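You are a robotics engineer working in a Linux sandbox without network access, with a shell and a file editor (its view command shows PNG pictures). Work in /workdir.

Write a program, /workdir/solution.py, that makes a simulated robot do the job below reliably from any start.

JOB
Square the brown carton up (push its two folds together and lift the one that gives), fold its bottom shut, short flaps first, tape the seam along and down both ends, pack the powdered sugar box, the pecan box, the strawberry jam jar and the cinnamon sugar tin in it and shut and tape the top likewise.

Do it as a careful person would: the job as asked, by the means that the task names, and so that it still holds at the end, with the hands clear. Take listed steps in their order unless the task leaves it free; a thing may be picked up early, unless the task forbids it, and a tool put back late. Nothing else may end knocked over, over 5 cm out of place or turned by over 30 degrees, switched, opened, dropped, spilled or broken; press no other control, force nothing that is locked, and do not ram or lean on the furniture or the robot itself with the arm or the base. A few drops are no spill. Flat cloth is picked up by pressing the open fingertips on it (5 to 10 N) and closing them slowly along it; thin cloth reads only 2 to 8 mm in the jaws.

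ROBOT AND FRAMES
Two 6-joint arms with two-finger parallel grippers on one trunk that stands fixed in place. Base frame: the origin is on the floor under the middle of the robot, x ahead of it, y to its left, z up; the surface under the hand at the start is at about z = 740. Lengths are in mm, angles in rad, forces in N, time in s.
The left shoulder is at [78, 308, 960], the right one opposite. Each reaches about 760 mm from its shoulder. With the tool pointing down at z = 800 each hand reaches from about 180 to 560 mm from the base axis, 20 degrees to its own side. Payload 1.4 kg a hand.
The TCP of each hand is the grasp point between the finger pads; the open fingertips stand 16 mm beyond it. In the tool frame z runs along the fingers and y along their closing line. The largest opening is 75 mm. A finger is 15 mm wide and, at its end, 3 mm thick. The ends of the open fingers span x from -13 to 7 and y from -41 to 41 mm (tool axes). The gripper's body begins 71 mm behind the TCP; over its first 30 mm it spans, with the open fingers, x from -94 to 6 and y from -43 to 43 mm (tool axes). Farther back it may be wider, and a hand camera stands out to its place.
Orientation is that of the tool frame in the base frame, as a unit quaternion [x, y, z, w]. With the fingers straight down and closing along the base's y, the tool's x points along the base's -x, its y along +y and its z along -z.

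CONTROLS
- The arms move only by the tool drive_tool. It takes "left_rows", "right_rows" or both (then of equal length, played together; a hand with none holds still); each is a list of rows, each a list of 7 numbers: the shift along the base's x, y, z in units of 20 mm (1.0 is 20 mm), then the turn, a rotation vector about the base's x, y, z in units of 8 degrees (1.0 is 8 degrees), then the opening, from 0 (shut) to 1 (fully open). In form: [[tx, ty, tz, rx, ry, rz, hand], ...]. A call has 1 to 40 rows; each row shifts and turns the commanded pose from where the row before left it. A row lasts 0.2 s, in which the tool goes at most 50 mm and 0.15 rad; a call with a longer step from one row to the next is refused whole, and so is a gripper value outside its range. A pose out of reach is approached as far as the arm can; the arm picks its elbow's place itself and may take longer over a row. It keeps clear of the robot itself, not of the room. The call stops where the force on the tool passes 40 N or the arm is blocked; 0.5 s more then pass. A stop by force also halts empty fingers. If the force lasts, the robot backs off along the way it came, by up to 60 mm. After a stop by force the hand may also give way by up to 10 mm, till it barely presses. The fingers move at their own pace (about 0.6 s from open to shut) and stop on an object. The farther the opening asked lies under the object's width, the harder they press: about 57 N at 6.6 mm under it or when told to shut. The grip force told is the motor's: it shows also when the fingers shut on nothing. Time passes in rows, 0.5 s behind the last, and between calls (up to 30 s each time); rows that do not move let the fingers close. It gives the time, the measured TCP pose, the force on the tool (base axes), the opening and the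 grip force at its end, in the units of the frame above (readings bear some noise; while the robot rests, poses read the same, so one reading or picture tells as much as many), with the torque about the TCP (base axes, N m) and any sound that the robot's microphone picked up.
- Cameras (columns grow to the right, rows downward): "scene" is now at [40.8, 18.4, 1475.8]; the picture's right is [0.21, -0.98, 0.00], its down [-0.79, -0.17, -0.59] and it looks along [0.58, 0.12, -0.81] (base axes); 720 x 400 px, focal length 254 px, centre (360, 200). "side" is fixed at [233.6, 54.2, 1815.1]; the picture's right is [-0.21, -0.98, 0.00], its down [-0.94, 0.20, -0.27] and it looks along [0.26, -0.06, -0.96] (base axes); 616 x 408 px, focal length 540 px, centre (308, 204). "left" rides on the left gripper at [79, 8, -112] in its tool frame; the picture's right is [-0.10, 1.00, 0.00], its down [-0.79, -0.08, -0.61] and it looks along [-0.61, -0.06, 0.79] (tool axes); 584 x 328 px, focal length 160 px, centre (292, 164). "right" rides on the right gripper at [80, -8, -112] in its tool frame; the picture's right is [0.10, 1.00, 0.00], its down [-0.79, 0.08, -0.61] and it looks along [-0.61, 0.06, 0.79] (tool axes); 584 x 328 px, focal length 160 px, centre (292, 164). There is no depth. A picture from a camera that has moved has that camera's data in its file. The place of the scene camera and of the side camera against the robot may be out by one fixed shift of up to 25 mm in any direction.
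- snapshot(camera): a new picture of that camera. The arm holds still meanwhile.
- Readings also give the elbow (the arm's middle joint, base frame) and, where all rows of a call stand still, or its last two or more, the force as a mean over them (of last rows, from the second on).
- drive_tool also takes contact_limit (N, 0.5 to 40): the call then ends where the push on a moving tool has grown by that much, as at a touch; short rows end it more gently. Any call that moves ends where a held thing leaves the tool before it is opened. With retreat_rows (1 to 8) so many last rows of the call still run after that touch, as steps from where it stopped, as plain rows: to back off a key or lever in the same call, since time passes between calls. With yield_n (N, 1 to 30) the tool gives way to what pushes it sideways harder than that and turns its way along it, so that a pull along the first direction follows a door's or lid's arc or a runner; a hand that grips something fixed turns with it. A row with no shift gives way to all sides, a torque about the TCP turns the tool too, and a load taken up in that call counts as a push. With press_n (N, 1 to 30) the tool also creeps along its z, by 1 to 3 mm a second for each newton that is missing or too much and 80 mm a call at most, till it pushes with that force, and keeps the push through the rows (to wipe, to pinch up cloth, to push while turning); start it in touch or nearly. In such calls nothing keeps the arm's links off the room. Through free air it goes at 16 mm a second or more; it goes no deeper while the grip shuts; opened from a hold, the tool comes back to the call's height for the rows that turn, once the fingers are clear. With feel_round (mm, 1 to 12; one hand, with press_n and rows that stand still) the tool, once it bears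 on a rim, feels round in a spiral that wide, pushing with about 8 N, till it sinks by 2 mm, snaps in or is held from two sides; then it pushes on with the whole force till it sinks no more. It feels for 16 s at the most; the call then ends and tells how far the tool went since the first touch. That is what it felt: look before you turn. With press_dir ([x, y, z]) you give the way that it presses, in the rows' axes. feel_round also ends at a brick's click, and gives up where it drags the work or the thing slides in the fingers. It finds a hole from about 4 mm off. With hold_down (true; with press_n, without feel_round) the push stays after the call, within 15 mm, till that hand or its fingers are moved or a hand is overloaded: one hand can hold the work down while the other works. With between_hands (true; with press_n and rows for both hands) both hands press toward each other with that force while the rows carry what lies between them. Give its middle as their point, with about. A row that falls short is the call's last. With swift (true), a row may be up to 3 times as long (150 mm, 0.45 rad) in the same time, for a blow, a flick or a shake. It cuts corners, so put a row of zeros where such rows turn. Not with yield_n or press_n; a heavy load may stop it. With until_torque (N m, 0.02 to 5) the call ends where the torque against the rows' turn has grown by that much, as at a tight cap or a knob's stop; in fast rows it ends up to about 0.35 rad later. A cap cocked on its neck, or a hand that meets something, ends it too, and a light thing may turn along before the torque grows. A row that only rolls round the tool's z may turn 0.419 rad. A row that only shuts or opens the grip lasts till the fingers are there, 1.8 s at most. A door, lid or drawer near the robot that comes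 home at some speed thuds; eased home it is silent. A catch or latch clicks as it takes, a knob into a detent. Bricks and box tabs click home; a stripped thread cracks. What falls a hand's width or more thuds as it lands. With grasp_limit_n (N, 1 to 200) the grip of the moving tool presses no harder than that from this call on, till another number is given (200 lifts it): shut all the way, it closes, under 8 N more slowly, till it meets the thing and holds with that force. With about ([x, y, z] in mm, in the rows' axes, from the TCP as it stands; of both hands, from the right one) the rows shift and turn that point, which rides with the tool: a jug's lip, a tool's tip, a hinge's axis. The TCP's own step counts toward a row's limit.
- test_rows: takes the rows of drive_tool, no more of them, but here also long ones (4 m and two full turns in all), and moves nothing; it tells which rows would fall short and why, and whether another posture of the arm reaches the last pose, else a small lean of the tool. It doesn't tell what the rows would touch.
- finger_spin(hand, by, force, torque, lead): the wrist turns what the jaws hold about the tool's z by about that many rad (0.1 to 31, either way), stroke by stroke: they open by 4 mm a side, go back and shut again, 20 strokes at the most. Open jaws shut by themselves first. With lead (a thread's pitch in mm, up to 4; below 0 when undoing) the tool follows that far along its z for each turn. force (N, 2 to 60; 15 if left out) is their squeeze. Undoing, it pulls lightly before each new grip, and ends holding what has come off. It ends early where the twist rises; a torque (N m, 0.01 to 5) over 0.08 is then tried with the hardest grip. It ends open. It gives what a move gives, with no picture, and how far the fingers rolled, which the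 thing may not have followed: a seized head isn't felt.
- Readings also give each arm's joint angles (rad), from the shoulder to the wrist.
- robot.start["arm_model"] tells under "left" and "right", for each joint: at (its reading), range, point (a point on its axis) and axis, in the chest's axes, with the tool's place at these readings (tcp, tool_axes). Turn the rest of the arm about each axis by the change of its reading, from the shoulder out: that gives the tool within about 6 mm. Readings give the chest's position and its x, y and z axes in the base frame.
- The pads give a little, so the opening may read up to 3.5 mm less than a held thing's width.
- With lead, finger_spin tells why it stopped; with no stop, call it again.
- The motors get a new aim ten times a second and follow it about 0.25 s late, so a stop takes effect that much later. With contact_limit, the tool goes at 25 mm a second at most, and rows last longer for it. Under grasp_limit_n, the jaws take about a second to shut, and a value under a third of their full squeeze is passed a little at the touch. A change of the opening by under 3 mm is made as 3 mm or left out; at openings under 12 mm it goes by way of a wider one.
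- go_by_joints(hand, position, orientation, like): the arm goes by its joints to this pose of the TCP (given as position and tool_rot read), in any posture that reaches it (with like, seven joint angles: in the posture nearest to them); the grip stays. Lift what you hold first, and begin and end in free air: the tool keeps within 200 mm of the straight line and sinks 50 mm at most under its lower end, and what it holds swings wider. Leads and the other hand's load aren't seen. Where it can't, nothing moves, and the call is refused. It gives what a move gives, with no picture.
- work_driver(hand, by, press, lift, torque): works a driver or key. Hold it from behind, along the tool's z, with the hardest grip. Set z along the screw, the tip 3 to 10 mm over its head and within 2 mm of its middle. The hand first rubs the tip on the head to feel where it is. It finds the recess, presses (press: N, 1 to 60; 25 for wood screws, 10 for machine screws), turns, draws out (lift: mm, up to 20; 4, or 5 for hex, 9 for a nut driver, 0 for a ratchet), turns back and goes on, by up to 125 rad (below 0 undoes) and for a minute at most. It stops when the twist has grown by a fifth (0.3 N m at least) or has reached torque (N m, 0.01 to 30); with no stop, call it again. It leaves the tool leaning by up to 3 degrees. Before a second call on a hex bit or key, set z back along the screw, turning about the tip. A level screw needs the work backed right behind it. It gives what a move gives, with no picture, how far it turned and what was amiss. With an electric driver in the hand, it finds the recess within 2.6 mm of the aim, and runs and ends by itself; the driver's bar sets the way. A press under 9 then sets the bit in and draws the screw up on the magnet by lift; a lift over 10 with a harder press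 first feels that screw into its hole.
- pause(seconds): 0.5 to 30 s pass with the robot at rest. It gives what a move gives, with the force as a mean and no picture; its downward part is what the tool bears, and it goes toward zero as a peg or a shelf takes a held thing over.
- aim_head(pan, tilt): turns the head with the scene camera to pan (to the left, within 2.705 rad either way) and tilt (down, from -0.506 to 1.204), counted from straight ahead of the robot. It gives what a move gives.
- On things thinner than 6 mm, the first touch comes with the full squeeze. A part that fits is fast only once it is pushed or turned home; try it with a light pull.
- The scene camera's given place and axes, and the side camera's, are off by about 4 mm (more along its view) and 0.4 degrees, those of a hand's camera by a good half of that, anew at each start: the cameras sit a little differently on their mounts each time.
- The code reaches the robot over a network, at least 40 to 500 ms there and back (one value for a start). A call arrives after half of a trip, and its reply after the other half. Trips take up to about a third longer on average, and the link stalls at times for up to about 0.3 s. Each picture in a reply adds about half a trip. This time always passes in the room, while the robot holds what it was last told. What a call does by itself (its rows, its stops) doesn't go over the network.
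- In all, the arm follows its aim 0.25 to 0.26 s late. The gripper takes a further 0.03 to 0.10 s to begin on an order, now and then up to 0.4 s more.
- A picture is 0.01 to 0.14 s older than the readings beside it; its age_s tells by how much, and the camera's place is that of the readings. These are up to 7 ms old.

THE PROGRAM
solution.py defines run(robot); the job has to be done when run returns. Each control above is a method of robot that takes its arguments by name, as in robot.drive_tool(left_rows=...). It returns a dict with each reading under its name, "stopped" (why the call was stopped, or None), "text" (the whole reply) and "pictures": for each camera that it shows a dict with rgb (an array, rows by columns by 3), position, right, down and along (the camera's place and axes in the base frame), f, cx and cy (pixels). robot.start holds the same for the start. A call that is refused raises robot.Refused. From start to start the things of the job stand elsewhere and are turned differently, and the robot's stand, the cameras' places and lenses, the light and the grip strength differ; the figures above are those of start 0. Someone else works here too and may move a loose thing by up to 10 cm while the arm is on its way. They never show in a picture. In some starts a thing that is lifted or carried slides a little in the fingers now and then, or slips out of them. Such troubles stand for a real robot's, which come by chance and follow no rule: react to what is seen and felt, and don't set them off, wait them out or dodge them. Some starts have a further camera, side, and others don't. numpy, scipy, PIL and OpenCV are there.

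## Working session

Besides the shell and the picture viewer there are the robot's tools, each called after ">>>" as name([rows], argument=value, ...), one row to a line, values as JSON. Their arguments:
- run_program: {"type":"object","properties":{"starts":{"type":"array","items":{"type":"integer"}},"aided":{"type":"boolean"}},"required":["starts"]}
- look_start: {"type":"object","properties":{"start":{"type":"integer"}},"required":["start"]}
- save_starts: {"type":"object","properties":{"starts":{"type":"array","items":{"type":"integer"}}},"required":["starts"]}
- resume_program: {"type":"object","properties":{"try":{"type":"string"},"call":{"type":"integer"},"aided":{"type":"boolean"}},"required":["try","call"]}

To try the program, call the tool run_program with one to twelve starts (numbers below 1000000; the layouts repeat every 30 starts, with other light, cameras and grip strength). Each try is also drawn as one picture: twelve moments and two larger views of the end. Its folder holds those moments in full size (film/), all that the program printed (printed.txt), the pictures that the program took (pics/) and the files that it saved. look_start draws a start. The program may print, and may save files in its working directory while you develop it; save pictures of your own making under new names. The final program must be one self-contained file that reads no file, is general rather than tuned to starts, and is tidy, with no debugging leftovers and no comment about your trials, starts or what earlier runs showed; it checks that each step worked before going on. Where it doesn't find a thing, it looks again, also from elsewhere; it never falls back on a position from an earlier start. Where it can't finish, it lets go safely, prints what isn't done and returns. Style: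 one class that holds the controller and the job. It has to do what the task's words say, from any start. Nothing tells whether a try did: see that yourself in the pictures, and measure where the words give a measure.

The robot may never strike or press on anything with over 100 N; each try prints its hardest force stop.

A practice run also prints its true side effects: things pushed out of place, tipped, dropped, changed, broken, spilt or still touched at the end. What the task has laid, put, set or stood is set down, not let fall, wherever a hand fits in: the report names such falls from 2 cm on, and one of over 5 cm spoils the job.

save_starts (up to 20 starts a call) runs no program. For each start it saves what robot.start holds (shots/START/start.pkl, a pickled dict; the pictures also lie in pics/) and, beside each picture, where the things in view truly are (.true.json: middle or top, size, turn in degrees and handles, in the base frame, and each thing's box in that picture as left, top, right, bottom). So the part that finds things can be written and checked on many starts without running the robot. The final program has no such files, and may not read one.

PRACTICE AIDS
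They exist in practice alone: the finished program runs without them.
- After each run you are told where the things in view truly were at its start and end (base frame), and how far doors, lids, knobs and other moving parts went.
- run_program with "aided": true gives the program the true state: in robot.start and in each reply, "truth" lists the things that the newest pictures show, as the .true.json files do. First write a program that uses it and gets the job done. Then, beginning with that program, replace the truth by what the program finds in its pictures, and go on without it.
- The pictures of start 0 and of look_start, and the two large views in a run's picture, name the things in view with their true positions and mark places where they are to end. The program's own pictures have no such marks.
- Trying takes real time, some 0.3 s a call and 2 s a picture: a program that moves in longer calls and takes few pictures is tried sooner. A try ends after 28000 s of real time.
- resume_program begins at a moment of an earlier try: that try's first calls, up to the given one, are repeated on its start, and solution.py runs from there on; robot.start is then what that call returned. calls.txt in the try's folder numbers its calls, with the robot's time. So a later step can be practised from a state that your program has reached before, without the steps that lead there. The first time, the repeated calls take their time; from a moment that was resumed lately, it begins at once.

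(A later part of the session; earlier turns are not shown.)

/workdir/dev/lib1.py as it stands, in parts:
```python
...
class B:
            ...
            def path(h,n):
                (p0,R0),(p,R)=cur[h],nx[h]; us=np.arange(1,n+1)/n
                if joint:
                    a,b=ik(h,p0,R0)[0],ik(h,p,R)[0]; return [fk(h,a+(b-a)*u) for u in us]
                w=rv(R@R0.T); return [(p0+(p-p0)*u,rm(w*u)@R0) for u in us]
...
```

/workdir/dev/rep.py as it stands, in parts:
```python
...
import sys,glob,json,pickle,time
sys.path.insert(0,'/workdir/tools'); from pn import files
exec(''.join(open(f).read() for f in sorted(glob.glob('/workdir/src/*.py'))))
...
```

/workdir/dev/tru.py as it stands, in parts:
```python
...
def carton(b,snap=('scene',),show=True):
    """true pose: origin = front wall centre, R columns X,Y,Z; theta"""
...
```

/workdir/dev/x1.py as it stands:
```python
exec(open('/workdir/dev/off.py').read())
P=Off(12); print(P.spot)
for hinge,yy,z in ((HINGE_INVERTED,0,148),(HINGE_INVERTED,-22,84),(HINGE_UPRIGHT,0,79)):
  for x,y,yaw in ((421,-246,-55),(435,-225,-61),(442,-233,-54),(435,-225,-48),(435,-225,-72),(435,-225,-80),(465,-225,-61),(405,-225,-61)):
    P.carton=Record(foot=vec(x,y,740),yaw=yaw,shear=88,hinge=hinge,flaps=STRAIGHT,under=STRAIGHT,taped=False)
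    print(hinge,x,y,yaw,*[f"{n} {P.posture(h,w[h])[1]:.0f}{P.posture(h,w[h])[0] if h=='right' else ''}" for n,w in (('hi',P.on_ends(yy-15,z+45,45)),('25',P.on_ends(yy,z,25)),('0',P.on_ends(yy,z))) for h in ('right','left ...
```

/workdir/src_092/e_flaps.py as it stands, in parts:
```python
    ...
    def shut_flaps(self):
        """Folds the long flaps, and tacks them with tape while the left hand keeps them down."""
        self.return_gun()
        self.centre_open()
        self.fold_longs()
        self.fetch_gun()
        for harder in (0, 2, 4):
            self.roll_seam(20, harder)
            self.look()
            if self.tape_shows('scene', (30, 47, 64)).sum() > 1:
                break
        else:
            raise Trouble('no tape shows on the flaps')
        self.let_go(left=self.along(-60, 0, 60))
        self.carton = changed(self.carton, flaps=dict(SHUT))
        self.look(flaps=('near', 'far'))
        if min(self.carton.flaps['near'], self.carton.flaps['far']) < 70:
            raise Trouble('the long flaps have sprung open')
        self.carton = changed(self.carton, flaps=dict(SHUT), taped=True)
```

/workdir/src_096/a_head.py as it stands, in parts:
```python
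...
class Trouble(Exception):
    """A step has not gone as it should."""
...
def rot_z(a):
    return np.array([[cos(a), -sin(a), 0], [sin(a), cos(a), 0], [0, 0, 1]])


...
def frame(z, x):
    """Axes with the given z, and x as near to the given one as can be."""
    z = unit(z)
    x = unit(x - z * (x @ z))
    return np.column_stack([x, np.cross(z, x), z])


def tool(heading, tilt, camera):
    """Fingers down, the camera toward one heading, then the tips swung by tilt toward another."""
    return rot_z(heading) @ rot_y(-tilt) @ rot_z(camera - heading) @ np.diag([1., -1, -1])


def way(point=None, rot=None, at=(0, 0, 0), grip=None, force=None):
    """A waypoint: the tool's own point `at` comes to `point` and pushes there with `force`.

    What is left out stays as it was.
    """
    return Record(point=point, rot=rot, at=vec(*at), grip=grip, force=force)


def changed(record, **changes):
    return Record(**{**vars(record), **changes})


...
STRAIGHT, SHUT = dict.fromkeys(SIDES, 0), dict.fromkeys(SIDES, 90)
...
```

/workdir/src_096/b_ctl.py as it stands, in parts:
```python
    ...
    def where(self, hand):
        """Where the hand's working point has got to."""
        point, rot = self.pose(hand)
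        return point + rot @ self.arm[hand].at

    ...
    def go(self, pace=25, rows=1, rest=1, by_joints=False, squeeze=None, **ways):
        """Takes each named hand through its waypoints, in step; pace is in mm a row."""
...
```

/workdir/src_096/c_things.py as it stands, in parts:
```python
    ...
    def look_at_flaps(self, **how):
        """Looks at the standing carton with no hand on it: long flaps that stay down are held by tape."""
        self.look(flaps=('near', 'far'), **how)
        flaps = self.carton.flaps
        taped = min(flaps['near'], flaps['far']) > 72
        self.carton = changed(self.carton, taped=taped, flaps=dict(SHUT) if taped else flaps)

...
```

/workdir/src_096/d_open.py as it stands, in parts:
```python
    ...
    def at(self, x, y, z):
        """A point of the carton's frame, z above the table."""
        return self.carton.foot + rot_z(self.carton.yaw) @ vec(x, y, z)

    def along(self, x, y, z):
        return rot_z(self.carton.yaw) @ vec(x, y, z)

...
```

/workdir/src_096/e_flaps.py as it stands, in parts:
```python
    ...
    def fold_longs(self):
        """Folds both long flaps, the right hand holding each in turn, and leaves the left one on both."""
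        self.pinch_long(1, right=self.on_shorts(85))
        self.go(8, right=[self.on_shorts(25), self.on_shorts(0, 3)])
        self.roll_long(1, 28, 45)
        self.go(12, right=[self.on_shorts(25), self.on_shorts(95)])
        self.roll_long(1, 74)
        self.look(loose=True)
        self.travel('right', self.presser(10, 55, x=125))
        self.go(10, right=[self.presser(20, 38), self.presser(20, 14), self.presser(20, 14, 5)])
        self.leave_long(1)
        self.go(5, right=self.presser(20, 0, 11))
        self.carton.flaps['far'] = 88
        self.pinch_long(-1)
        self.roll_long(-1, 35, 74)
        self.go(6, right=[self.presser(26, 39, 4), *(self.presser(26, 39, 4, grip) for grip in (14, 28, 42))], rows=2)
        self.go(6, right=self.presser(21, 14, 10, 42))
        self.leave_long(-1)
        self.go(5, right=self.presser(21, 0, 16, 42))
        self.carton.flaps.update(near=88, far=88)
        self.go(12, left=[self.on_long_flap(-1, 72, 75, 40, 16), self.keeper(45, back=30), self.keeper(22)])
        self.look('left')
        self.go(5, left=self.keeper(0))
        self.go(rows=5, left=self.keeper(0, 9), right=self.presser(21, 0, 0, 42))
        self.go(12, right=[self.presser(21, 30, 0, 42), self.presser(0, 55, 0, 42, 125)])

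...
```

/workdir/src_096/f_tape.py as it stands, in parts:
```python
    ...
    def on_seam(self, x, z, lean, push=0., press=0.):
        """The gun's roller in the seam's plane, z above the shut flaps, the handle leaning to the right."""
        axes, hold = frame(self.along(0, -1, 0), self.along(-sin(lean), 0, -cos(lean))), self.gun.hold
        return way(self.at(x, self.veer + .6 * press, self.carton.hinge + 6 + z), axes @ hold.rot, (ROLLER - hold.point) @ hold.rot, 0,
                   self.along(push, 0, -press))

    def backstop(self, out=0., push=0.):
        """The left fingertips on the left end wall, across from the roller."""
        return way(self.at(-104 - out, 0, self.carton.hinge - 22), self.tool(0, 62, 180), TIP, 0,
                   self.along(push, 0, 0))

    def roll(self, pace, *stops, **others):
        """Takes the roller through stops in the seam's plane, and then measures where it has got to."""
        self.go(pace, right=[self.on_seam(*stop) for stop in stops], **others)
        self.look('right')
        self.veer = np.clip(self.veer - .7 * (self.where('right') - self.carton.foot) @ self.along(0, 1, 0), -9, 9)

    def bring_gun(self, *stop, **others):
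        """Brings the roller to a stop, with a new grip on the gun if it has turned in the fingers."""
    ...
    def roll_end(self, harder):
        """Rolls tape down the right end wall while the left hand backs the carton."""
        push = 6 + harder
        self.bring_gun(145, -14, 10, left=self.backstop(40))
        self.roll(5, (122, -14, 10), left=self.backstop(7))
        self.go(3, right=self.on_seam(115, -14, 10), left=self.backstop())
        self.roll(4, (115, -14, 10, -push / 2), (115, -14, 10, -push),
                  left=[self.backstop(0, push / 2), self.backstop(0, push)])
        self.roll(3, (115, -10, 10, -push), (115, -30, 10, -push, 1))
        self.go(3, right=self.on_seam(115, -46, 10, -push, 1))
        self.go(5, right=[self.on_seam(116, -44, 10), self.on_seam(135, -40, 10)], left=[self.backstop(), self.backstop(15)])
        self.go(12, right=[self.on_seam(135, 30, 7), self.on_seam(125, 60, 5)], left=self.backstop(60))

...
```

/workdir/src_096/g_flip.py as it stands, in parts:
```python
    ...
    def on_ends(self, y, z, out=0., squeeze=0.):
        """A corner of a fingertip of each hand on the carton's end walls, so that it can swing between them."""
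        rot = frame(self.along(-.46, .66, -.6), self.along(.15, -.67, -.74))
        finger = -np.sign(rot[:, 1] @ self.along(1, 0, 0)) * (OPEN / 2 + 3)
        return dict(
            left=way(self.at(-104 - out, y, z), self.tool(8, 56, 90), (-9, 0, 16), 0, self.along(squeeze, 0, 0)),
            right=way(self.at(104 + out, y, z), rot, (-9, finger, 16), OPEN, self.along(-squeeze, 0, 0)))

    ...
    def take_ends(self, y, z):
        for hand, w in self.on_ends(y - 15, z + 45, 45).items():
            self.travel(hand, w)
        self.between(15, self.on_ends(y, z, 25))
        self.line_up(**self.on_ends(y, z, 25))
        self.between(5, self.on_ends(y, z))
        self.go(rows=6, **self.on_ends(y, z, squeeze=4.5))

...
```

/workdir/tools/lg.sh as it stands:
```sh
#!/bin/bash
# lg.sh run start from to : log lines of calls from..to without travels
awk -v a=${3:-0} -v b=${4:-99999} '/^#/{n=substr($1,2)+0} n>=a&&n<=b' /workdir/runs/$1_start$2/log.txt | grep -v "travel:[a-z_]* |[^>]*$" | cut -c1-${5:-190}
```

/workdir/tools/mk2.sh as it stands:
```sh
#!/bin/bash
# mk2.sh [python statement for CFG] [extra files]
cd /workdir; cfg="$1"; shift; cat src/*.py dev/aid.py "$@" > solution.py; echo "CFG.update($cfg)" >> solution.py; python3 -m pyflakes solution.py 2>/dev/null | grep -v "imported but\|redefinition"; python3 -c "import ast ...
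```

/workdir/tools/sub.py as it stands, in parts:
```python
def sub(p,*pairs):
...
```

```bash
cd /workdir; for d in runs/09[4-6]_start*; do awk -v d=$(basename $d) '/^#[0-9]+ roll_end:(4|5|6|8|9) /{match($0,/R\([^)]*\)/); r=substr($0,RSTART,RLENGTH); match($0,/r\([^)]*\)/); b=substr($0,RSTART,RLENGTH); if($2=="roll_end:4"){printf "\n%s %s ",d,$1} if($2=="roll_end:6"||$2=="roll_end:8") printf "%s",b; printf "%s%s ",r,($0~/rip/?"*":"")} /tape right \{.end.: 1\}/{printf " T%s",$NF} /tape scene \{.end/{printf " L%s",$NF}' $d/log.txt; done | sed 's/_start/_/' | cut -c1-170
```

```text
094_62 #217 R(121,0,-12) R(115,3,-12) r(112,1,-12)R(114,1,-13)* r(117,0,-30)R(115,0,-34)* R(117,2,-51)*  L... T###
094_62 #296 R(117,-1,-11) R(116,1,-13) r(115,1,-11)R(115,-1,-14)* r(118,1,-29)R(113,-2,-33)* R(114,0,-48)*  L### T###
094_77 #235 R(125,-1,-15) R(116,5,-16) r(112,2,-13)R(113,5,-14)* r(116,2,-29)R(114,5,-33)* R(114,2,-48)*  L... T###
094_77 #350 R(118,0,-12) R(115,2,-12) r(115,0,-14)R(114,1,-15)* r(119,3,-25)R(115,2,-28)* R(115,2,-44)*  L### T### L### T### L### T###
095_37 #218 R(116,1,-10) R(115,2,-9) r(116,1,-14)R(113,0,-10)* r(115,1,-33)R(116,1,-31)* R(114,2,-45)*  L... T###
095_37 #321 R(115,1,-11) R(114,2,-10) r(117,1,-15)R(115,-2,-12)* r(121,2,-28)R(113,0,-27)* R(115,4,-47)*  L### T###
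095_43 #220 R(119,-2,-8) R(114,-2,-8) r(118,2,-12)R(113,0,-9)* r(119,2,-27)R(114,-2,-26)* R(115,2,-48)*  L... T###
095_43 #336 R(115,0,-10) R(114,-3,-10) r(119,1,-14)R(115,-3,-11)* r(122,2,-27)R(114,-2,-25)* R(117,2,-47)*  L### T###
095_43 #745 R(117,-1,-11) R(116,2,-12) r(115,1,-16)R(116,1,-12)* r(120,2,-32)R(116,3,-29)* R(113,5,-43)*  L... T###
095_43 #835 R(116,0,-12) R(114,3,-11) r(115,1,-18)R(114,1,-13)* r(120,2,-31)R(115,5,-29)* R(113,4,-45)*  L### T###
095_54 #301 R(124,2,-12) R(114,6,-11) r(106,2,-11)R(115,4,-12)* r(110,3,-29)R(115,4,-32)* R(114,3,-47)*  L... T###
095_54 #419 R(117,2,-12) R(115,5,-11) r(108,3,-14)R(115,5,-11)* r(115,2,-26)R(114,4,-28)* R(115,4,-45)*  L### T###
095_54 #814 R(116,2,-10) R(116,5,-10) r(110,3,-13)R(115,5,-11)* r(115,5,-27)R(113,10,-25)* R(113,9,-42)*  L... T###
095_54 #952 R(117,5,-9) R(115,6,-9) r(111,3,-11)R(116,6,-10)* r(116,3,-26)R(114,7,-26)* R(113,4,-41)  L### T##.
095_54 #1013 R(117,3,-8) R(114,7,-8) r(106,3,-11)R(115,5,-10)* r(110,3,-26)R(114,9,-27)* R(114,8,-42)*  L### T###
095_77 #249 R(119,-1,-13) R(115,3,-14) r(115,1,-16)R(113,3,-14)* r(118,3,-29)R(114,2,-30)* R(113,3,-50)*  L... T###
095_77 #338 R(117,2,-15) R(114,4,-15) r(117,1,-16)R(115,2,-16)* r(119,2,-28)R(115,2,-30)* R(114,2,-49)*  L### T###
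095_77 #811 R(115,0,-6) R(115,2,-10) r(113,-1,-12)R(114,4,-10)* r(119,2,-27)R(113,5,-27)* R(112,6,-41)  L... T###
095_77 #908 R(115,0,-10) R(115,0,-11) r(116,-3,-13)R(116,-1,-11)* r(121,2,-26)R(115,4,-25)* R(113,3,-42)*  L### T###
096_39 #318 R(118,0,-12) R(114,0,-13) r(117,-1,-14)R(115,0,-15)* r(113,1,-27)R(112,-2,-30)* R(115,1,-50)*  L... T###
096_39 #448 R(116,-4,-14) R(115,2,-8) r(119,1,-12)R(114,0,-10)* r(117,4,-28)R(114,-1,-30)* R(115,4,-49)*  L### T###
096_39 #900 R(115,-3,-12) R(114,5,-10) r(113,0,-13)R(113,5,-10)* r(118,2,-28)R(114,7,-28)* R(115,-6,-45)*  L... T###
096_39 #1022 R(115,2,-12) R(116,5,-13) r(112,-1,-15)R(114,5,-14)* r(118,3,-27)R(114,6,-29)* R(114,5,-46)*  L### T###
096_40 #248 R(124,0,-5) R(114,1,-5) r(115,1,-10)R(113,0,-5)* r(42,-4,-6)R(25,-6,-1)* R(24,-5,-15) 
096_48 #257 R(118,-1,-12) R(115,3,-12) r(113,2,-13)R(115,2,-13)* r(118,3,-30)R(115,4,-32)* R(114,3,-48)*  L... T###
096_48 #354 R(117,0,-15) R(115,3,-13) r(113,1,-13)R(114,0,-13)* r(117,1,-30)R(115,1,-31)* R(113,2,-46)*  L### T###
096_48 #724 R(115,-1,-12) R(115,2,-11) r(112,1,-15)R(114,5,-11)* r(116,1,-30)R(116,3,-28)* R(116,5,-43)*  L... T###
096_48 #840 R(115,-1,-15) R(114,2,-14) r(113,-1,-17)R(114,2,-14)* r(119,2,-32)R(113,5,-30)* R(115,6,-46)*  L### T###
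096_64 #290 R(122,1,-14) R(115,8,-13) r(109,1,-15)R(113,6,-13)* r(114,1,-32)R(113,4,-34)* R(114,4,-48)*  L... T###
096_64 #382 R(118,3,-16) R(115,7,-16) r(110,0,-17)R(116,4,-17)* r(116,-1,-31)R(114,6,-33)* R(115,4,-53)*  L### T###
096_64 #783 R(120,-7,-16) R(115,-2,-16) r(110,1,-18)R(115,0,-17)* r(117,9,-34)R(115,10,-34)* R(114,8,-49)*  L... T###
096_64 #880 R(121,3,-16) R(114,5,-15) r(111,2,-18)R(116,5,-17)* r(115,3,-32)R(115,9,-30)* R(116,9,-47)*  L### T###
096_84 #236 R(120,1,-10) R(115,4,-11) r(110,3,-11)R(114,5,-12)* r(114,4,-25)R(114,7,-27)* R(114,4,-45)*  L... T###
096_84 #331 R(117,4,-10) R(115,3,-11) r(111,2,-11)R(114,4,-12)* r(116,2,-28)R(114,4,-30)* R(115,3,-46)*  L### T### L... T...
096_84 #720 R(114,5,-5) R(115,3,-5) r(111,0,-8)R(115,4,-5)* r(117,1,-26)R(115,2,-24)* R(114,2,-40)  L... T###
096_84 #804 R(115,1,-8) R(116,2,-8) r(112,1,-10)R(114,3,-7)* r(113,-6,-27)R(114,-13,-28) R(116,3,-45)*  L### T### L### T###
```

```bash
cd /workdir; tools/lg.sh 096 84 684 697 170; echo; tools/lg.sh 096 39 631 651 170; echo;  tools/lg.sh 096 64 19 33 150; tools/lg.sh 096 64 493 505 150;  tools/lg.sh 096 64 915 958 150
```

```text
#686 set_gun:5 r(426,-241,-67) e(3,0,8) F(-1,0,-1) w22 R(515,-61,-60) | c 428,-254,57 yaw -63 th 88 lT=90
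#690 set_gun:7 r(425,-240,-78) e(2,1,8) F(0,0,0) w22 R(515,-59,-73) | c 428,-254,57 yaw -63 th 88 lT=90
#691 set_gun:10 r(425,-241,36) e(2,0,5) F(0,0,1) w22 | c 428,-254,57 yaw -63 th 88 lT=90
#692 set_gun:11 r(420,-241,33) e(-3,0,2) F(0,0,1) w75 | c 428,-254,57 yaw -63 th 88 lT=90
#693 set_gun:12 r(411,-243,145) e(-1,2,4) F(-1,-1,2) w75 | c 428,-254,57 yaw -63 th 88 lT=90
== find the carton again 0 (call 694)
  #695 look s59 err(1,3,0,-1) n=87/90 f=88/90
== tape the top 0 (call 695)
  #698 look s56 r66 r(205,56,94)d(5,2,1) err(1,3,0,-1) 
   tape scene {} ......######
   tape scene {'end': -1} ...
   tape right {'end': 1} ...
  #701 look_at tape  r81/75 d(1,-2,-1) (-5,-6,0)

#631 stow:14 r(48,0,216) e(1,0,1) F(-1,0,1) w59 pecan(37,30,23) h7,33 | c 449,-262,58 yaw -66 th 92 
== pack the things 4 (call 631)
#634 take_ends:3 l(-126,0,81) e(3,0,2) F(-2,-1,2) w0 r(128,-1,77) e(-1,-1,-2) F(0,0,-1) w75 pecan(37,30,23) h7,33 | c 449,-262,58 yaw -66 th 92 
  #641 look s61 l65 r63 l(-130,2,74)d(1,7,-1) r(133,4,76)d(2,4,-2) err(6,5,1,0) 
#643 take_ends:5 l(-112,2,70) e(-8,2,-9) F(2,0,0) w0 r(111,-2,80) e(7,-2,1) F(-1,2,-1) w75 pecan(40,28,23) h7,33 | c 450,-263,58 yaw -65 th 92 
#644 take_ends:6 l(-110,2,74) e(-5,2,-5) F(6,0,0) w0 r(108,-3,78) e(4,-3,-1) F(-6,2,-1) w74 pecan(40,29,23) h7,33 | c 450,-264,58 yaw -65 th 92 
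#645 centre_open:6 l(-108,8,72) e(-4,8,-7) F(5,-1,1) w0 r(113,0,78) e(9,0,-1) F(-6,1,-1) w74 pecan(44,35,23) h7,33 | c 429,-261,58 yaw -68 th 92   >>stopped in row 10 (le
!! TROUBLE stopped in row 10 (left hand): the arm was blocked (hand on something outside); the commanded pose is now the measured one
#646 let_go:withdraw r(154,-66,149) e(-3,1,1) F(1,-1,1) w75 pecan(44,35,23) h7,33 | c 429,-261,58 yaw -68 th 92 
#647 let_go:withdraw l(-189,-4,143) e(0,2,3) F(-1,-1,0) w0 pecan(44,35,23) h7,33 | c 429,-261,58 yaw -68 th 92 
== find the carton again 0 (call 649)
  #650 look s68 err(6,5,1,-1) n=2/1 f=1/0
== pack the things 5 (call 650)
   chosen strawberry jam jar (486,77,744) left (412,-4,744) of 2

#23 take_gun:8 r(401,-147,69) e(-1,-2,0) F(0,1,-1) w75 | c 490,-292,6 yaw -74 th 2 
  #24 look_at tape  r59/64 d(0,0,0) (7,-11,1)
#25 take_gun:11 r(402,-145,28) e(-2,-2,-2) F(0,0,0) w75 | c 490,-292,6 yaw -74 th 2 
#26 take_gun:14 r(405,-144,28) e(1,-1,-1) F(-1,0,1) w22 | c 490,-292,6 yaw -74 th 2 
#27 take_gun:21 r(405,-141,61) e(4,3,8) F(0,0,-1) w22 R(460,58,56) | c 490,-292,6 yaw -74 th 2 
#28 set_gun:5 l(-683,36,249) e(1,-1,-1) F(0,0,1) w75 r(450,-157,81) e(-6,22,50) F(-1,-5,1) w0 R(477,52,28) | c 490,-293,6 yaw -74 th 2   >>stopped in 
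!! TROUBLE stopped in row 5 (right hand): the held thing left the tool; the commanded pose is now the measured one
#29 let_go:withdraw r(444,-232,165) e(-1,-2,0) F(0,1,0) w0 | c 490,-293,6 yaw -74 th 2 
== find the carton again 0 (call 30)
  #31 look s65 err(6,3,-1,0) 
== find the tape gun 0 (call 31)
  #33 find r tape  True (15,-28,-1)
== square the carton up 0 (call 33)
   slide (476,-230,-75) ['(0,0,-13)']
  #42 look s62 l71 r69 l(-55,-19,43)d(0,7,-3) r(153,-21,49)d(3,2,3) err(7,2,-1,0) 
#493 stow:14 r(-53,-3,211) e(-6,-3,-4) F(3,-1,5) w61 sugar(-46,42,25) h7,37 | c 438,-221,58 yaw -56 th 92 
== pack the things 2 (call 493)
   chosen pecan box (532,-6,744) left (338,-4,740) of 3
#497 pick:5 l(-146,194,83) e(-5,-5,-2) F(-1,0,2) w69 pecan(-187,150,20) h4,32 | c 438,-221,58 yaw -56 th 92 
  #501 look_at pecan l35/28 d(7,-1,13) (66,-15,0)
!! TROUBLE the pecan box is not where it was
#502 let_go:withdraw l(-165,228,176) e(14,12,-19) F(-3,-1,3) w69 pecan(-187,150,20) h4,32 | c 438,-221,58 yaw -56 th 92 
== find the carton again 1 (call 503)
  #504 look s62 err(4,-3,-1,-1) n=0/1 f=2/0
== pack the things 3 (call 504)
   chosen pecan box (469,6,744) left (338,-18,740) of 3
#921 take_gun:8 r(426,-251,68) e(4,1,-1) F(-1,-1,1) w75 | c 439,-218,57 yaw -60 th 92 
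  #925 look_at tape  r67/63 d(-4,5,2) (-14,-10,-1)
#926 take_gun:11 r(427,-250,28) e(1,0,-1) F(-1,0,1) w75 
#927 take_gun:14 r(429,-249,29) e(3,0,0) F(-1,-1,1) w22 
#928 take_gun:21 l(-634,228,256) e(-2,1,6) F(1,1,-4) w0 r(436,-239,-22) e(12,12,34) F(0,0,-7) w0   >>stopped in row 4 (right hand): the held thing lef
!! TROUBLE stopped in row 4 (right hand): the held thing left the tool; the commanded pose is now the measured one
#929 let_go:withdraw r(413,-306,173) e(0,3,2) F(0,-1,0) w0 
== find the carton again 2 (call 930)
  #931 look s58 err(3,-3,-1,-1) n=84/90 f=90/90
== find the tape gun 1 (call 931)
  #933 find r tape  True 
== put the tape gun back 1 (call 933)
  #938 look_at tape  r74/50 d(2,-2,6) (-14,-13,-2)
#939 take_gun:8 r(440,-264,71) e(2,-2,2) F(0,0,0) w75 | c 439,-218,57 yaw -60 th 92 
  #943 look_at tape  r65/65 d(-1,4,-5) (-13,-12,-1)
#944 take_gun:11 r(445,-259,31) e(4,1,2) F(0,0,-1) w75 
#945 take_gun:14 r(448,-259,32) e(6,1,3) F(0,0,-1) w22 
#946 take_gun:21 r(443,-258,-46) e(4,2,9) F(1,0,-2) w22 
#947 set_gun:5 r(375,-208,-77) e(0,2,1) F(0,0,1) w22 R(478,-18,-82) | c 439,-218,57 yaw -61 th 92 
#950 set_gun:7 r(381,-206,-82) e(4,3,6) F(-1,-1,0) w22 R(485,-18,-85) | c 439,-218,57 yaw -61 th 92 
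#951 set_gun:10 r(381,-208,32) e(4,1,3) F(-1,-1,1) w22 | c 439,-218,57 yaw -61 th 92 
#952 set_gun:11 r(376,-209,31) e(0,0,2) F(0,0,1) w75 | c 439,-218,57 yaw -61 th 92 
#953 set_gun:12 r(364,-212,142) e(-1,0,3) F(0,0,1) w75 | c 439,-218,57 yaw -60 th 92 
  #957 look_at tape  r71/45 d(2,0,-2) (-11,-16,-1)
```

```bash
cd /workdir; cat src/h_pack.py
```

```text
    # ------------------------------------------------------------------ packing

    @staticmethod
    def on_thing(thing, rot, up=0.):
        """The open fingertips round the top of a thing, or so far over it."""
        beyond = rot[:, 2] * (14, 14, 0) * bool(thing.disc)
        return way(thing.foot + beyond + UP * (thing.size[2] - 11 + up), rot, TIP, min(OPEN, thing.size[0] + 22), ZERO)

    def choose_take(self, thing, blocks):
        """The right hand on a thing, tilted as it has to be inside the carton."""
        inward = atan2(*(self.arm['right'].base - thing.foot)[1::-1])
        cameras = [inward + by for by in (80, -80, 100, -100, 50, -50)] if thing.disc else [thing.yaw + 90, thing.yaw - 90]
        options = ((None, [self.on_thing(thing, tool(camera, 14, camera), up) for up in (0, 60)]) for camera in cameras)
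        return self.choose('right', options, blocks, bare=0, enough=10)

    def relay_places(self, thing, blocks):
        """The thing as it would stand at free places on the table or the tray, with the right hand's rate there."""
        tray, places = self.thing_block(self.tray), []
        others = [part for part in blocks[1:] if not np.allclose(part[0], tray[0])]
        grid = product(np.arange(self.edge + 40, 480, 14), range(-130, 101, 14))
        for x, y in sorted(grid, key=lambda place: math.dist(place, (375, -20))):
            inside = np.abs((vec(x, y, 0) - tray[0]) @ tray[1])[:2].max() < 100
            for yaw in (0,) if thing.disc else range(0, 180, 20):
                there = changed(thing, foot=vec(x, y, TABLE + 4 * inside), yaw=yaw)
                rim = there.foot + UP * 3 + thing.size * np.array([(a, b, 0) for a in (-.5, 0, .5) for b in (-.5, 0, .5)]) @ rot_z(yaw).T
                free = 90 - np.abs((rim - tray[0]) @ tray[1]).max() if inside else self.gaps(rim, [tray]).min() - 10
                if min(free, self.gaps(rim, others).min() - 12, rim[:, 0].min() - self.edge - 15) > 0:
                    places.append((self.choose_take(there, blocks)[0], there))
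            if sum(worth >= 10 for worth, _ in places) > 40:
                break
        return sorted(places, key=lambda place: -min(10, place[0]))[:60]

    def choose_relay(self, thing, blocks):
        """The left hand's grasp of a thing, as upright as can be, and where it sets it for the right one."""
        outward = atan2(*(thing.foot - self.arm['left'].base)[1::-1])
        cameras = [outward + by for by in (180, 150, -150, 120, -120)] if thing.disc else [thing.yaw + 90, thing.yaw - 90]
        places, best = self.relay_places(thing, blocks), (-1e9, None, None)
        for tilt, square in ((0, 1), (12, 1), (22, 1), (12, 0), (30, 1), (38, 1), (22, 0), (46, 1), (54, 1), (30, 0)):
            for camera in cameras:
                rot = tool(camera + 180 * (cos(camera - outward) < 0) if square else outward, tilt, camera)
                grasp = self.rate('left', [self.on_thing(thing, rot, up) for up in (0, 60)], blocks, 0, best[0])
                for (taken, there), half in product(places, range(0, 360, 40 if thing.disc else 180)):
                    if min(grasp, taken) > best[0] and best[0] < 10:
                        there = changed(there, yaw=there.yaw + half)
                        ways = [self.on_thing(there, self.set_down(rot, there.yaw - thing.yaw), up) for up in (0, 60)]
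                        worth = min(grasp, taken, self.rate('left', ways, blocks, 0, best[0]))
                        best = max(best, (worth, rot, there), key=lambda option: option[0])
        return best

    @staticmethod
    def set_down(rot, turn):
        """A grasp's axes, turned, and tipped so that the thing, which the jaws have aligned, stands level."""
        return rot_z(turn) @ turned(np.cross(rot[:, 1], unit(rot[:, 1] * (1, 1, 0))) * 58) @ rot

    def choose_thing(self, things):
        """The first thing that can well be taken, the hand and its axes for it, and where the left one sets it."""
        best = (-1e9,)
        for thing in things:
            blocks = self.room(but=thing)
            worth, _, ways = self.choose_take(thing, blocks)
            options = [(worth + 3, thing, 'right', ways[0].rot, None)]
            if worth < 5:
                worth, rot, there = self.choose_relay(thing, blocks)
                options.append((worth, thing, 'left', rot, there))
            best = max(best, *options, key=lambda option: option[0])
            if best[0] >= 8:
                break
        return best[1:]

    def pick(self, thing, hand, rot):
        """Comes down over a thing, looking twice, grips it lightly and lifts it."""
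        low = self.on_thing(thing, rot)
        self.travel(hand, moved(low, UP * 60))
        for up, slack in ((60, 35), (22, 14)):
            self.go(8, **{hand: moved(low, UP * up)})
            yaw = thing.yaw
            if self.look_at(thing, hand) > slack:
                raise Trouble(f'the {thing.name} has been moved')
            low = self.on_thing(thing, rot_z(thing.yaw - yaw) @ low.rot)
        self.go(6, **{hand: [moved(low, UP * 20), low]})
        self.settle(hand)
        self.go(rows=7, squeeze=20, **{hand: way(grip=0)})
        if abs(self.width(hand) + 1.5 - thing.size[0]) > 6:
            raise Trouble(f'the fingers have missed the {thing.name}')
        thing.held, thing.grasp = hand, low.rot
        self.load(hand, [self.thing_block(thing)], (1.2, thing.foot))
        self.go(10, **{hand: moved(low, UP * 60, grip=0)})

    def relay(self, thing):
        """Sets a thing down on the table or the tray."""
        hand, low = thing.held, self.on_thing(thing.relay, self.set_down(thing.grasp, thing.relay.yaw - thing.yaw))
        self.travel(hand, moved(low, UP * 50, grip=0), 25)
        self.go(8, **{hand: moved(low, UP * 14, grip=0)})
        self.settle(hand)
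        self.go(3, **{hand: [moved(low, -3 * UP, grip=0), way(force=-2 * UP)]})
        self.load(hand)
        thing.held, thing.foot, thing.yaw = None, thing.relay.foot, thing.relay.yaw
        self.go(rows=4, **{hand: way(grip=low.grip, force=ZERO)})
        self.go(12, **{hand: moved(low, UP * 60)})
        self.park(hand)

    def in_carton(self, thing, high, share, grip=0.):
        """The right fingertips over a thing's place in the carton, gone this share of the way to its row.

        Only the gripper's body enters the carton: its camera and its wrist stay above the flaps.
        """
        x, y, lean, tilt = (49, -25, -4, 14) if thing.disc else (47, 36, 15, 16)
        camera = 90 - 90 * thing.end
        rot = rot_x(lean * share + np.interp(high, (140, 235), (0, 12))) @ tool(camera, tilt, camera)
        return way(self.at(x * thing.end, y * share, high), rot_z(self.carton.yaw) @ rot, TIP, grip)

    def stow(self, thing):
        """Stands what the right hand holds in its corner of the carton."""
        self.travel('right', self.in_carton(thing, 235, 0), 25)
        self.go(8, right=self.in_carton(thing, 190, 0))
        self.line_up(right=self.in_carton(thing, 190, 0))
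        low, loose = 48 if thing.disc else 43, thing.size[0] + 11
        self.go(7, right=[self.in_carton(thing, *stop) for stop in ((180, 0), (115, 0), (85, 1))])
        self.go(4, right=self.in_carton(thing, low + 12, 1))
        self.go(4, right=[self.in_carton(thing, low, 1), way(force=-2.5 * UP)])
        if self.where('right')[2] > TABLE + low + 15:
            raise Trouble(f'the {thing.name} does not come down in the carton')
        self.load('right')
        thing.held, thing.done, thing.foot = None, True, self.where('right') * (1, 1, 0) + UP * (TABLE + 7)
        self.go(rows=4, right=self.in_carton(thing, low, .9, loose))
        self.go(7, right=[moved(self.in_carton(thing, *stop, loose), force=ZERO)
                          for stop in ((70, .85), (110, 0), (215, 0))])

    def pack(self):
        """Takes a thing one stage on: into the carton, or first within the right hand's reach."""
        thing = next((thing for thing in self.things if thing.held), None)
        if not thing:
            self.centre_open()
            self.park(*HANDS)
            things = next(filter(None, map(self.find_things, self.glances())), None)
            self.face_work()
            if not things:
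                raise Trouble('a thing to be packed does not show')
            thing, hand, rot, there = self.choose_thing(things)
            thing.relay = there or changed(thing)
            self.pick(thing, hand, rot)
        if thing.held == 'left':
            self.relay(thing)
        else:
            self.stow(thing)
```

```bash
cd /workdir; tools/lg.sh 096 84 668 684 170; python3 tools/pn.py 2 2 250,60,560,300 096_84#680s 096_84#684s
```

```text
#673 roll_seam:6 r(91,-6,4) e(-4,-10,-7) F(0,2,-7) w22 R(86,-2,10) | c 428,-254,57 yaw -63 th 88 bT=90 fT=90 lT=90 rT=90  >>heard: rip
  #674 look s57 r(91,-4,5)d(0,2,1) R(86,-2,10) err(1,3,0,0) f=83/90
#675 roll_seam:9 r(43,-2,7) e(-15,-9,-4) F(0,1,-6) w22 R(38,-2,11) | c 428,-254,57 yaw -63 th 88 bT=90 fT=90 lT=90 rT=90  >>heard: rip, rip
  #676 look s54 r(42,-4,6)d(0,-1,-1) R(38,-2,11) err(1,4,0,0) f=81/90
#677 roll_seam:10 r(7,0,6) e(-13,-10,-5) F(0,1,-6) w22 R(4,1,10) | c 428,-254,57 yaw -63 th 88 bT=90 fT=90 lT=90 rT=90  >>heard: rip
#678 roll_seam:11 r(123,7,63) e(-2,2,3) F(0,-1,2) w22 R(117,12,68) | c 428,-254,57 yaw -63 th 88 bT=90 fT=90 lT=90 rT=90  >>heard: snap
  #679 look s58 R(117,10,67) err(1,4,0,-1) f=68/90
   tape scene {} ##
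#680 let_go:shut_flaps l(-128,4,174) e(-2,0,2) F(2,0,-2) w30 R(117,12,68) | c 428,-254,57 yaw -63 th 88 bT=90 fT=90 lT=90 rT=90
  #681 look s51 R(117,12,68) err(2,3,0,-1) n=88/90 f=64/90
!! TROUBLE the long flaps have sprung open
#682 let_go:withdraw r(119,11,136) e(-4,3,3) F(1,0,1) w22 R(118,13,142) | c 428,-254,57 yaw -63 th 88 bT=90 fT=90 lT=90 rT=90
#683 let_go:withdraw l(-208,6,251) e(-2,0,2) F(2,0,-2) w30 R(118,12,142) | c 428,-254,57 yaw -63 th 88 bT=90 fT=90 lT=90 rT=90
```

View /workdir/view/a.png

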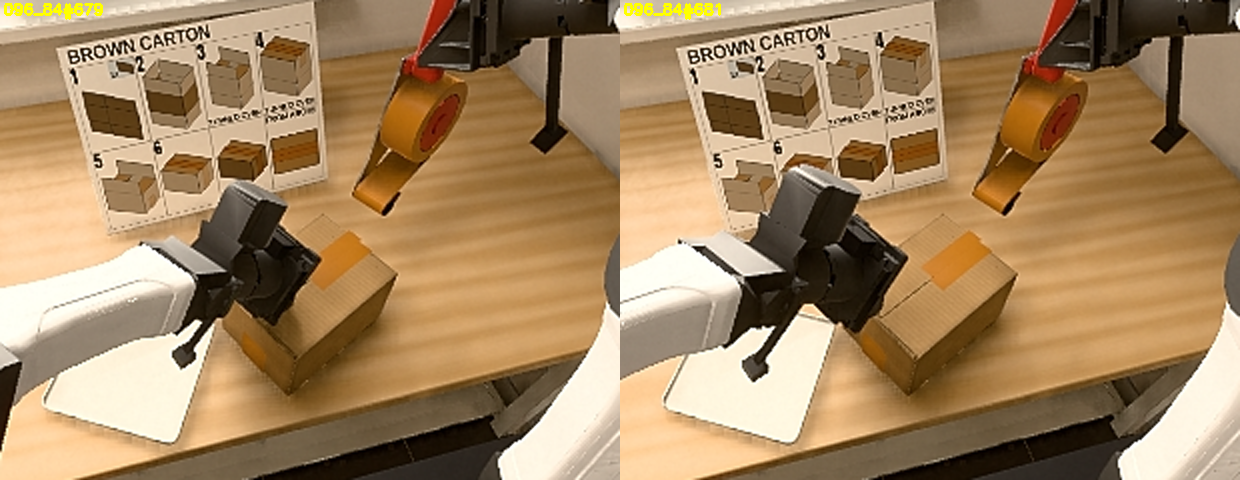

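```bash
cd /workdir; cat > /tmp/e.py <<'E'
import sys; sys.path.insert(0,'/workdir/tools')
from sub import sub
sub('src/g_flip.py',
("""        rot = frame(self.along(-.46, .66, -.6), self.along(.15, -.67, -.74))
""","""        back = rot_z(np.clip(self.spot.yaw - self.carton.yaw, -12, 12))
        rot = back @ frame(self.along(-.46, .66, -.6), self.along(.15, -.67, -.74))
"""),
("""            left=way(self.at(-104 - out, y, z), self.tool(8, 56, 90), (-9, 0, 16), 0, self.along(squeeze, 0, 0)),""",
"""            left=way(self.at(-104 - out, y, z), back @ self.tool(8, 56, 90), (-9, 0, 16), 0, self.along(squeeze, 0, 0)),"""),
("self.on_ends(y - 15, z + 45, 45)","self.on_ends(y - 15, z + 35, 42)"))
sub('src/f_tape.py',
(("        push = 6 + harder\n","        self.go(12, right=[self.on_seam(135, 30, 7)"),
"""        push, top, low = 6 + harder, -18 + harder, -50 - harder
        self.bring_gun(145, top, 10, left=self.backstop(40))
        self.roll(5, (122, top, 10), left=self.backstop(7))
        self.go(3, right=self.on_seam(115, top, 10), left=self.backstop())
        self.roll(4, (115, top, 10, -push / 2), (115, top, 10, -push),
                  left=[self.backstop(0, push / 2), self.backstop(0, push)])
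        self.roll(3, (115, top + 2, 10, -push), (115, -34, 10, -push, 1))
        if (self.where('right') - self.carton.foot) @ self.along(1, 0, 0) < 90:
            raise Trouble('the roller has slipped off the end wall')
        self.go(3, right=self.on_seam(115, low, 10, -push, 1))
        self.go(5, right=[self.on_seam(116, -47, 10), self.on_seam(135, -42, 10)],
                left=[self.backstop(), self.backstop(15)])
"""))
sub('src/e_flaps.py',("        self.carton.flaps.update(near=88, far=88)\n","        self.carton = changed(self.carton, flaps=dict(SHUT), taped=True)\n"))
sub('src/c_things.py',("taped = min(flaps['near'], flaps['far']) > 72","taped = flaps['near'] + flaps['far'] > 140"))
E
python3 /tmp/e.py; cat tools/sub.py; grep -n "def roll_end" -A18 src/f_tape.py; python3 dev/x1.py | head -8
```

```text
def sub(p,*pairs):
    p='/workdir/'+(p if '/' in p else 'src/'+p); s=open(p).read()
    for a,b in pairs:
        if isinstance(a,tuple):
            assert s.count(a[0])==1,(p,a,s.count(a[0])); i=s.index(a[0]); j=s.index(a[1],i+1) if a[1] else len(s); s=s[:i]+b+s[j:]
        else:
            assert s.count(a)==1,(p,a,s.count(a)); s=s.replace(a,b)
    open(p,'w').write(s)
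152:    def roll_end(self, harder):
153-        """Rolls tape down the right end wall while the left hand backs the carton."""
154-        push, top, low = 6 + harder, -18 + harder, -50 - harder
155-        self.bring_gun(145, top, 10, left=self.backstop(40))
156-        self.roll(5, (122, top, 10), left=self.backstop(7))
157-        self.go(3, right=self.on_seam(115, top, 10), left=self.backstop())
158-        self.roll(4, (115, top, 10, -push / 2), (115, top, 10, -push),
159-                  left=[self.backstop(0, push / 2), self.backstop(0, push)])
160-        self.roll(3, (115, top + 2, 10, -push), (115, -34, 10, -push, 1))
161-        if (self.where('right') - self.carton.foot) @ self.along(1, 0, 0) < 90:
162-            raise Trouble('the roller has slipped off the end wall')
163-        self.go(3, right=self.on_seam(115, low, 10, -push, 1))
164-        self.go(5, right=[self.on_seam(116, -47, 10), self.on_seam(135, -42, 10)],
165-                left=[self.backstop(), self.backstop(15)])
166-        self.go(12, right=[self.on_seam(135, 30, 7), self.on_seam(125, 60, 5)], left=self.backstop(60))
167-
168-    def inspect_tape(self):
169-        """Whether there is tape on the left end, the seam's left and right part, and the right end."""
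170-        options = ((None, [way(self.at(x, 55, self.carton.hinge + z), self.tool(heading, tilt, heading + 180), grip=OPEN)])
namespace(foot=array([ 432., -235.,  740.]), yaw=-61.651983970763084)
178.5 421 -246 -55 hi 11[-27.  49.  55.  77.  53. -76.] hi 27 25 23[-25.  46.  70.  61.  53. -71.] 25 26 0 28[-23.  40.  80.  54.  53. -69.] 0 25
178.5 435 -225 -61 hi 15[-26.  46.  60.  73.  53. -73.] hi 24 25 25[-23.  44.  73.  57.  53. -69.] 25 22 0 29[-21.  39.  82.  51.  53. -65.] 0 23
178.5 442 -233 -54 hi 12[-25.  52.  48.  76.  53. -71.] hi 25 25 21[-22.  49.  65.  59.  53. -67.] 25 24 0 26[-20.  43.  76.  53.  53. -64.] 0 23
178.5 435 -225 -48 hi 12[-22.  53.  47.  76.  53. -70.] hi 28 25 21[-20.  49.  65.  59.  53. -66.] 25 26 0 26[-18.  43.  76.  52.  53. -64.] 0 26
178.5 435 -225 -72 hi 15[-28.  42.  67.  73.  53. -78.] hi 21 25 27[-25.  41.  78.  58.  53. -72.] 25 20 0 31[-23.  37.  86.  52.  53. -68.] 0 21
178.5 435 -225 -80 hi 26[-31.  32.  83.  62.  53. -71.] hi 14 25 34[-27.  34.  91.  47.  53. -65.] 25 14 0 36[-24.  30.  98.  41.  52. -61.] 0 15
178.5 465 -225 -61 hi 10[-24.  55.  44.  78.  53. -71.] hi 21 25 19[-21.  51.  61.  61.  53. -66.] 25 20 0 24[-20.  45.  72.  54.  53. -63.] 0 21
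```

```bash
cd /workdir; cp -r src src_097; tools/mk2.sh "bad=5"; python3 dev/dry.py 12 22
```

```text
12  [0,0,-15][-100,-100,0]gun [ 455. -715.] stop 16 tube [ 396. -342.] -103 edge 276 push 35 10 take_endsT^.l.room2=-8 take_ends^.l.room2=-8 13s
22  [0,-50,0]gun [ 492. -648.] stop 16 tube [ 470. -290.] -97 edge 277 push 0 12 take_endsT^.l.room2=-8 take_ends^.l.room2=-8 12s
```

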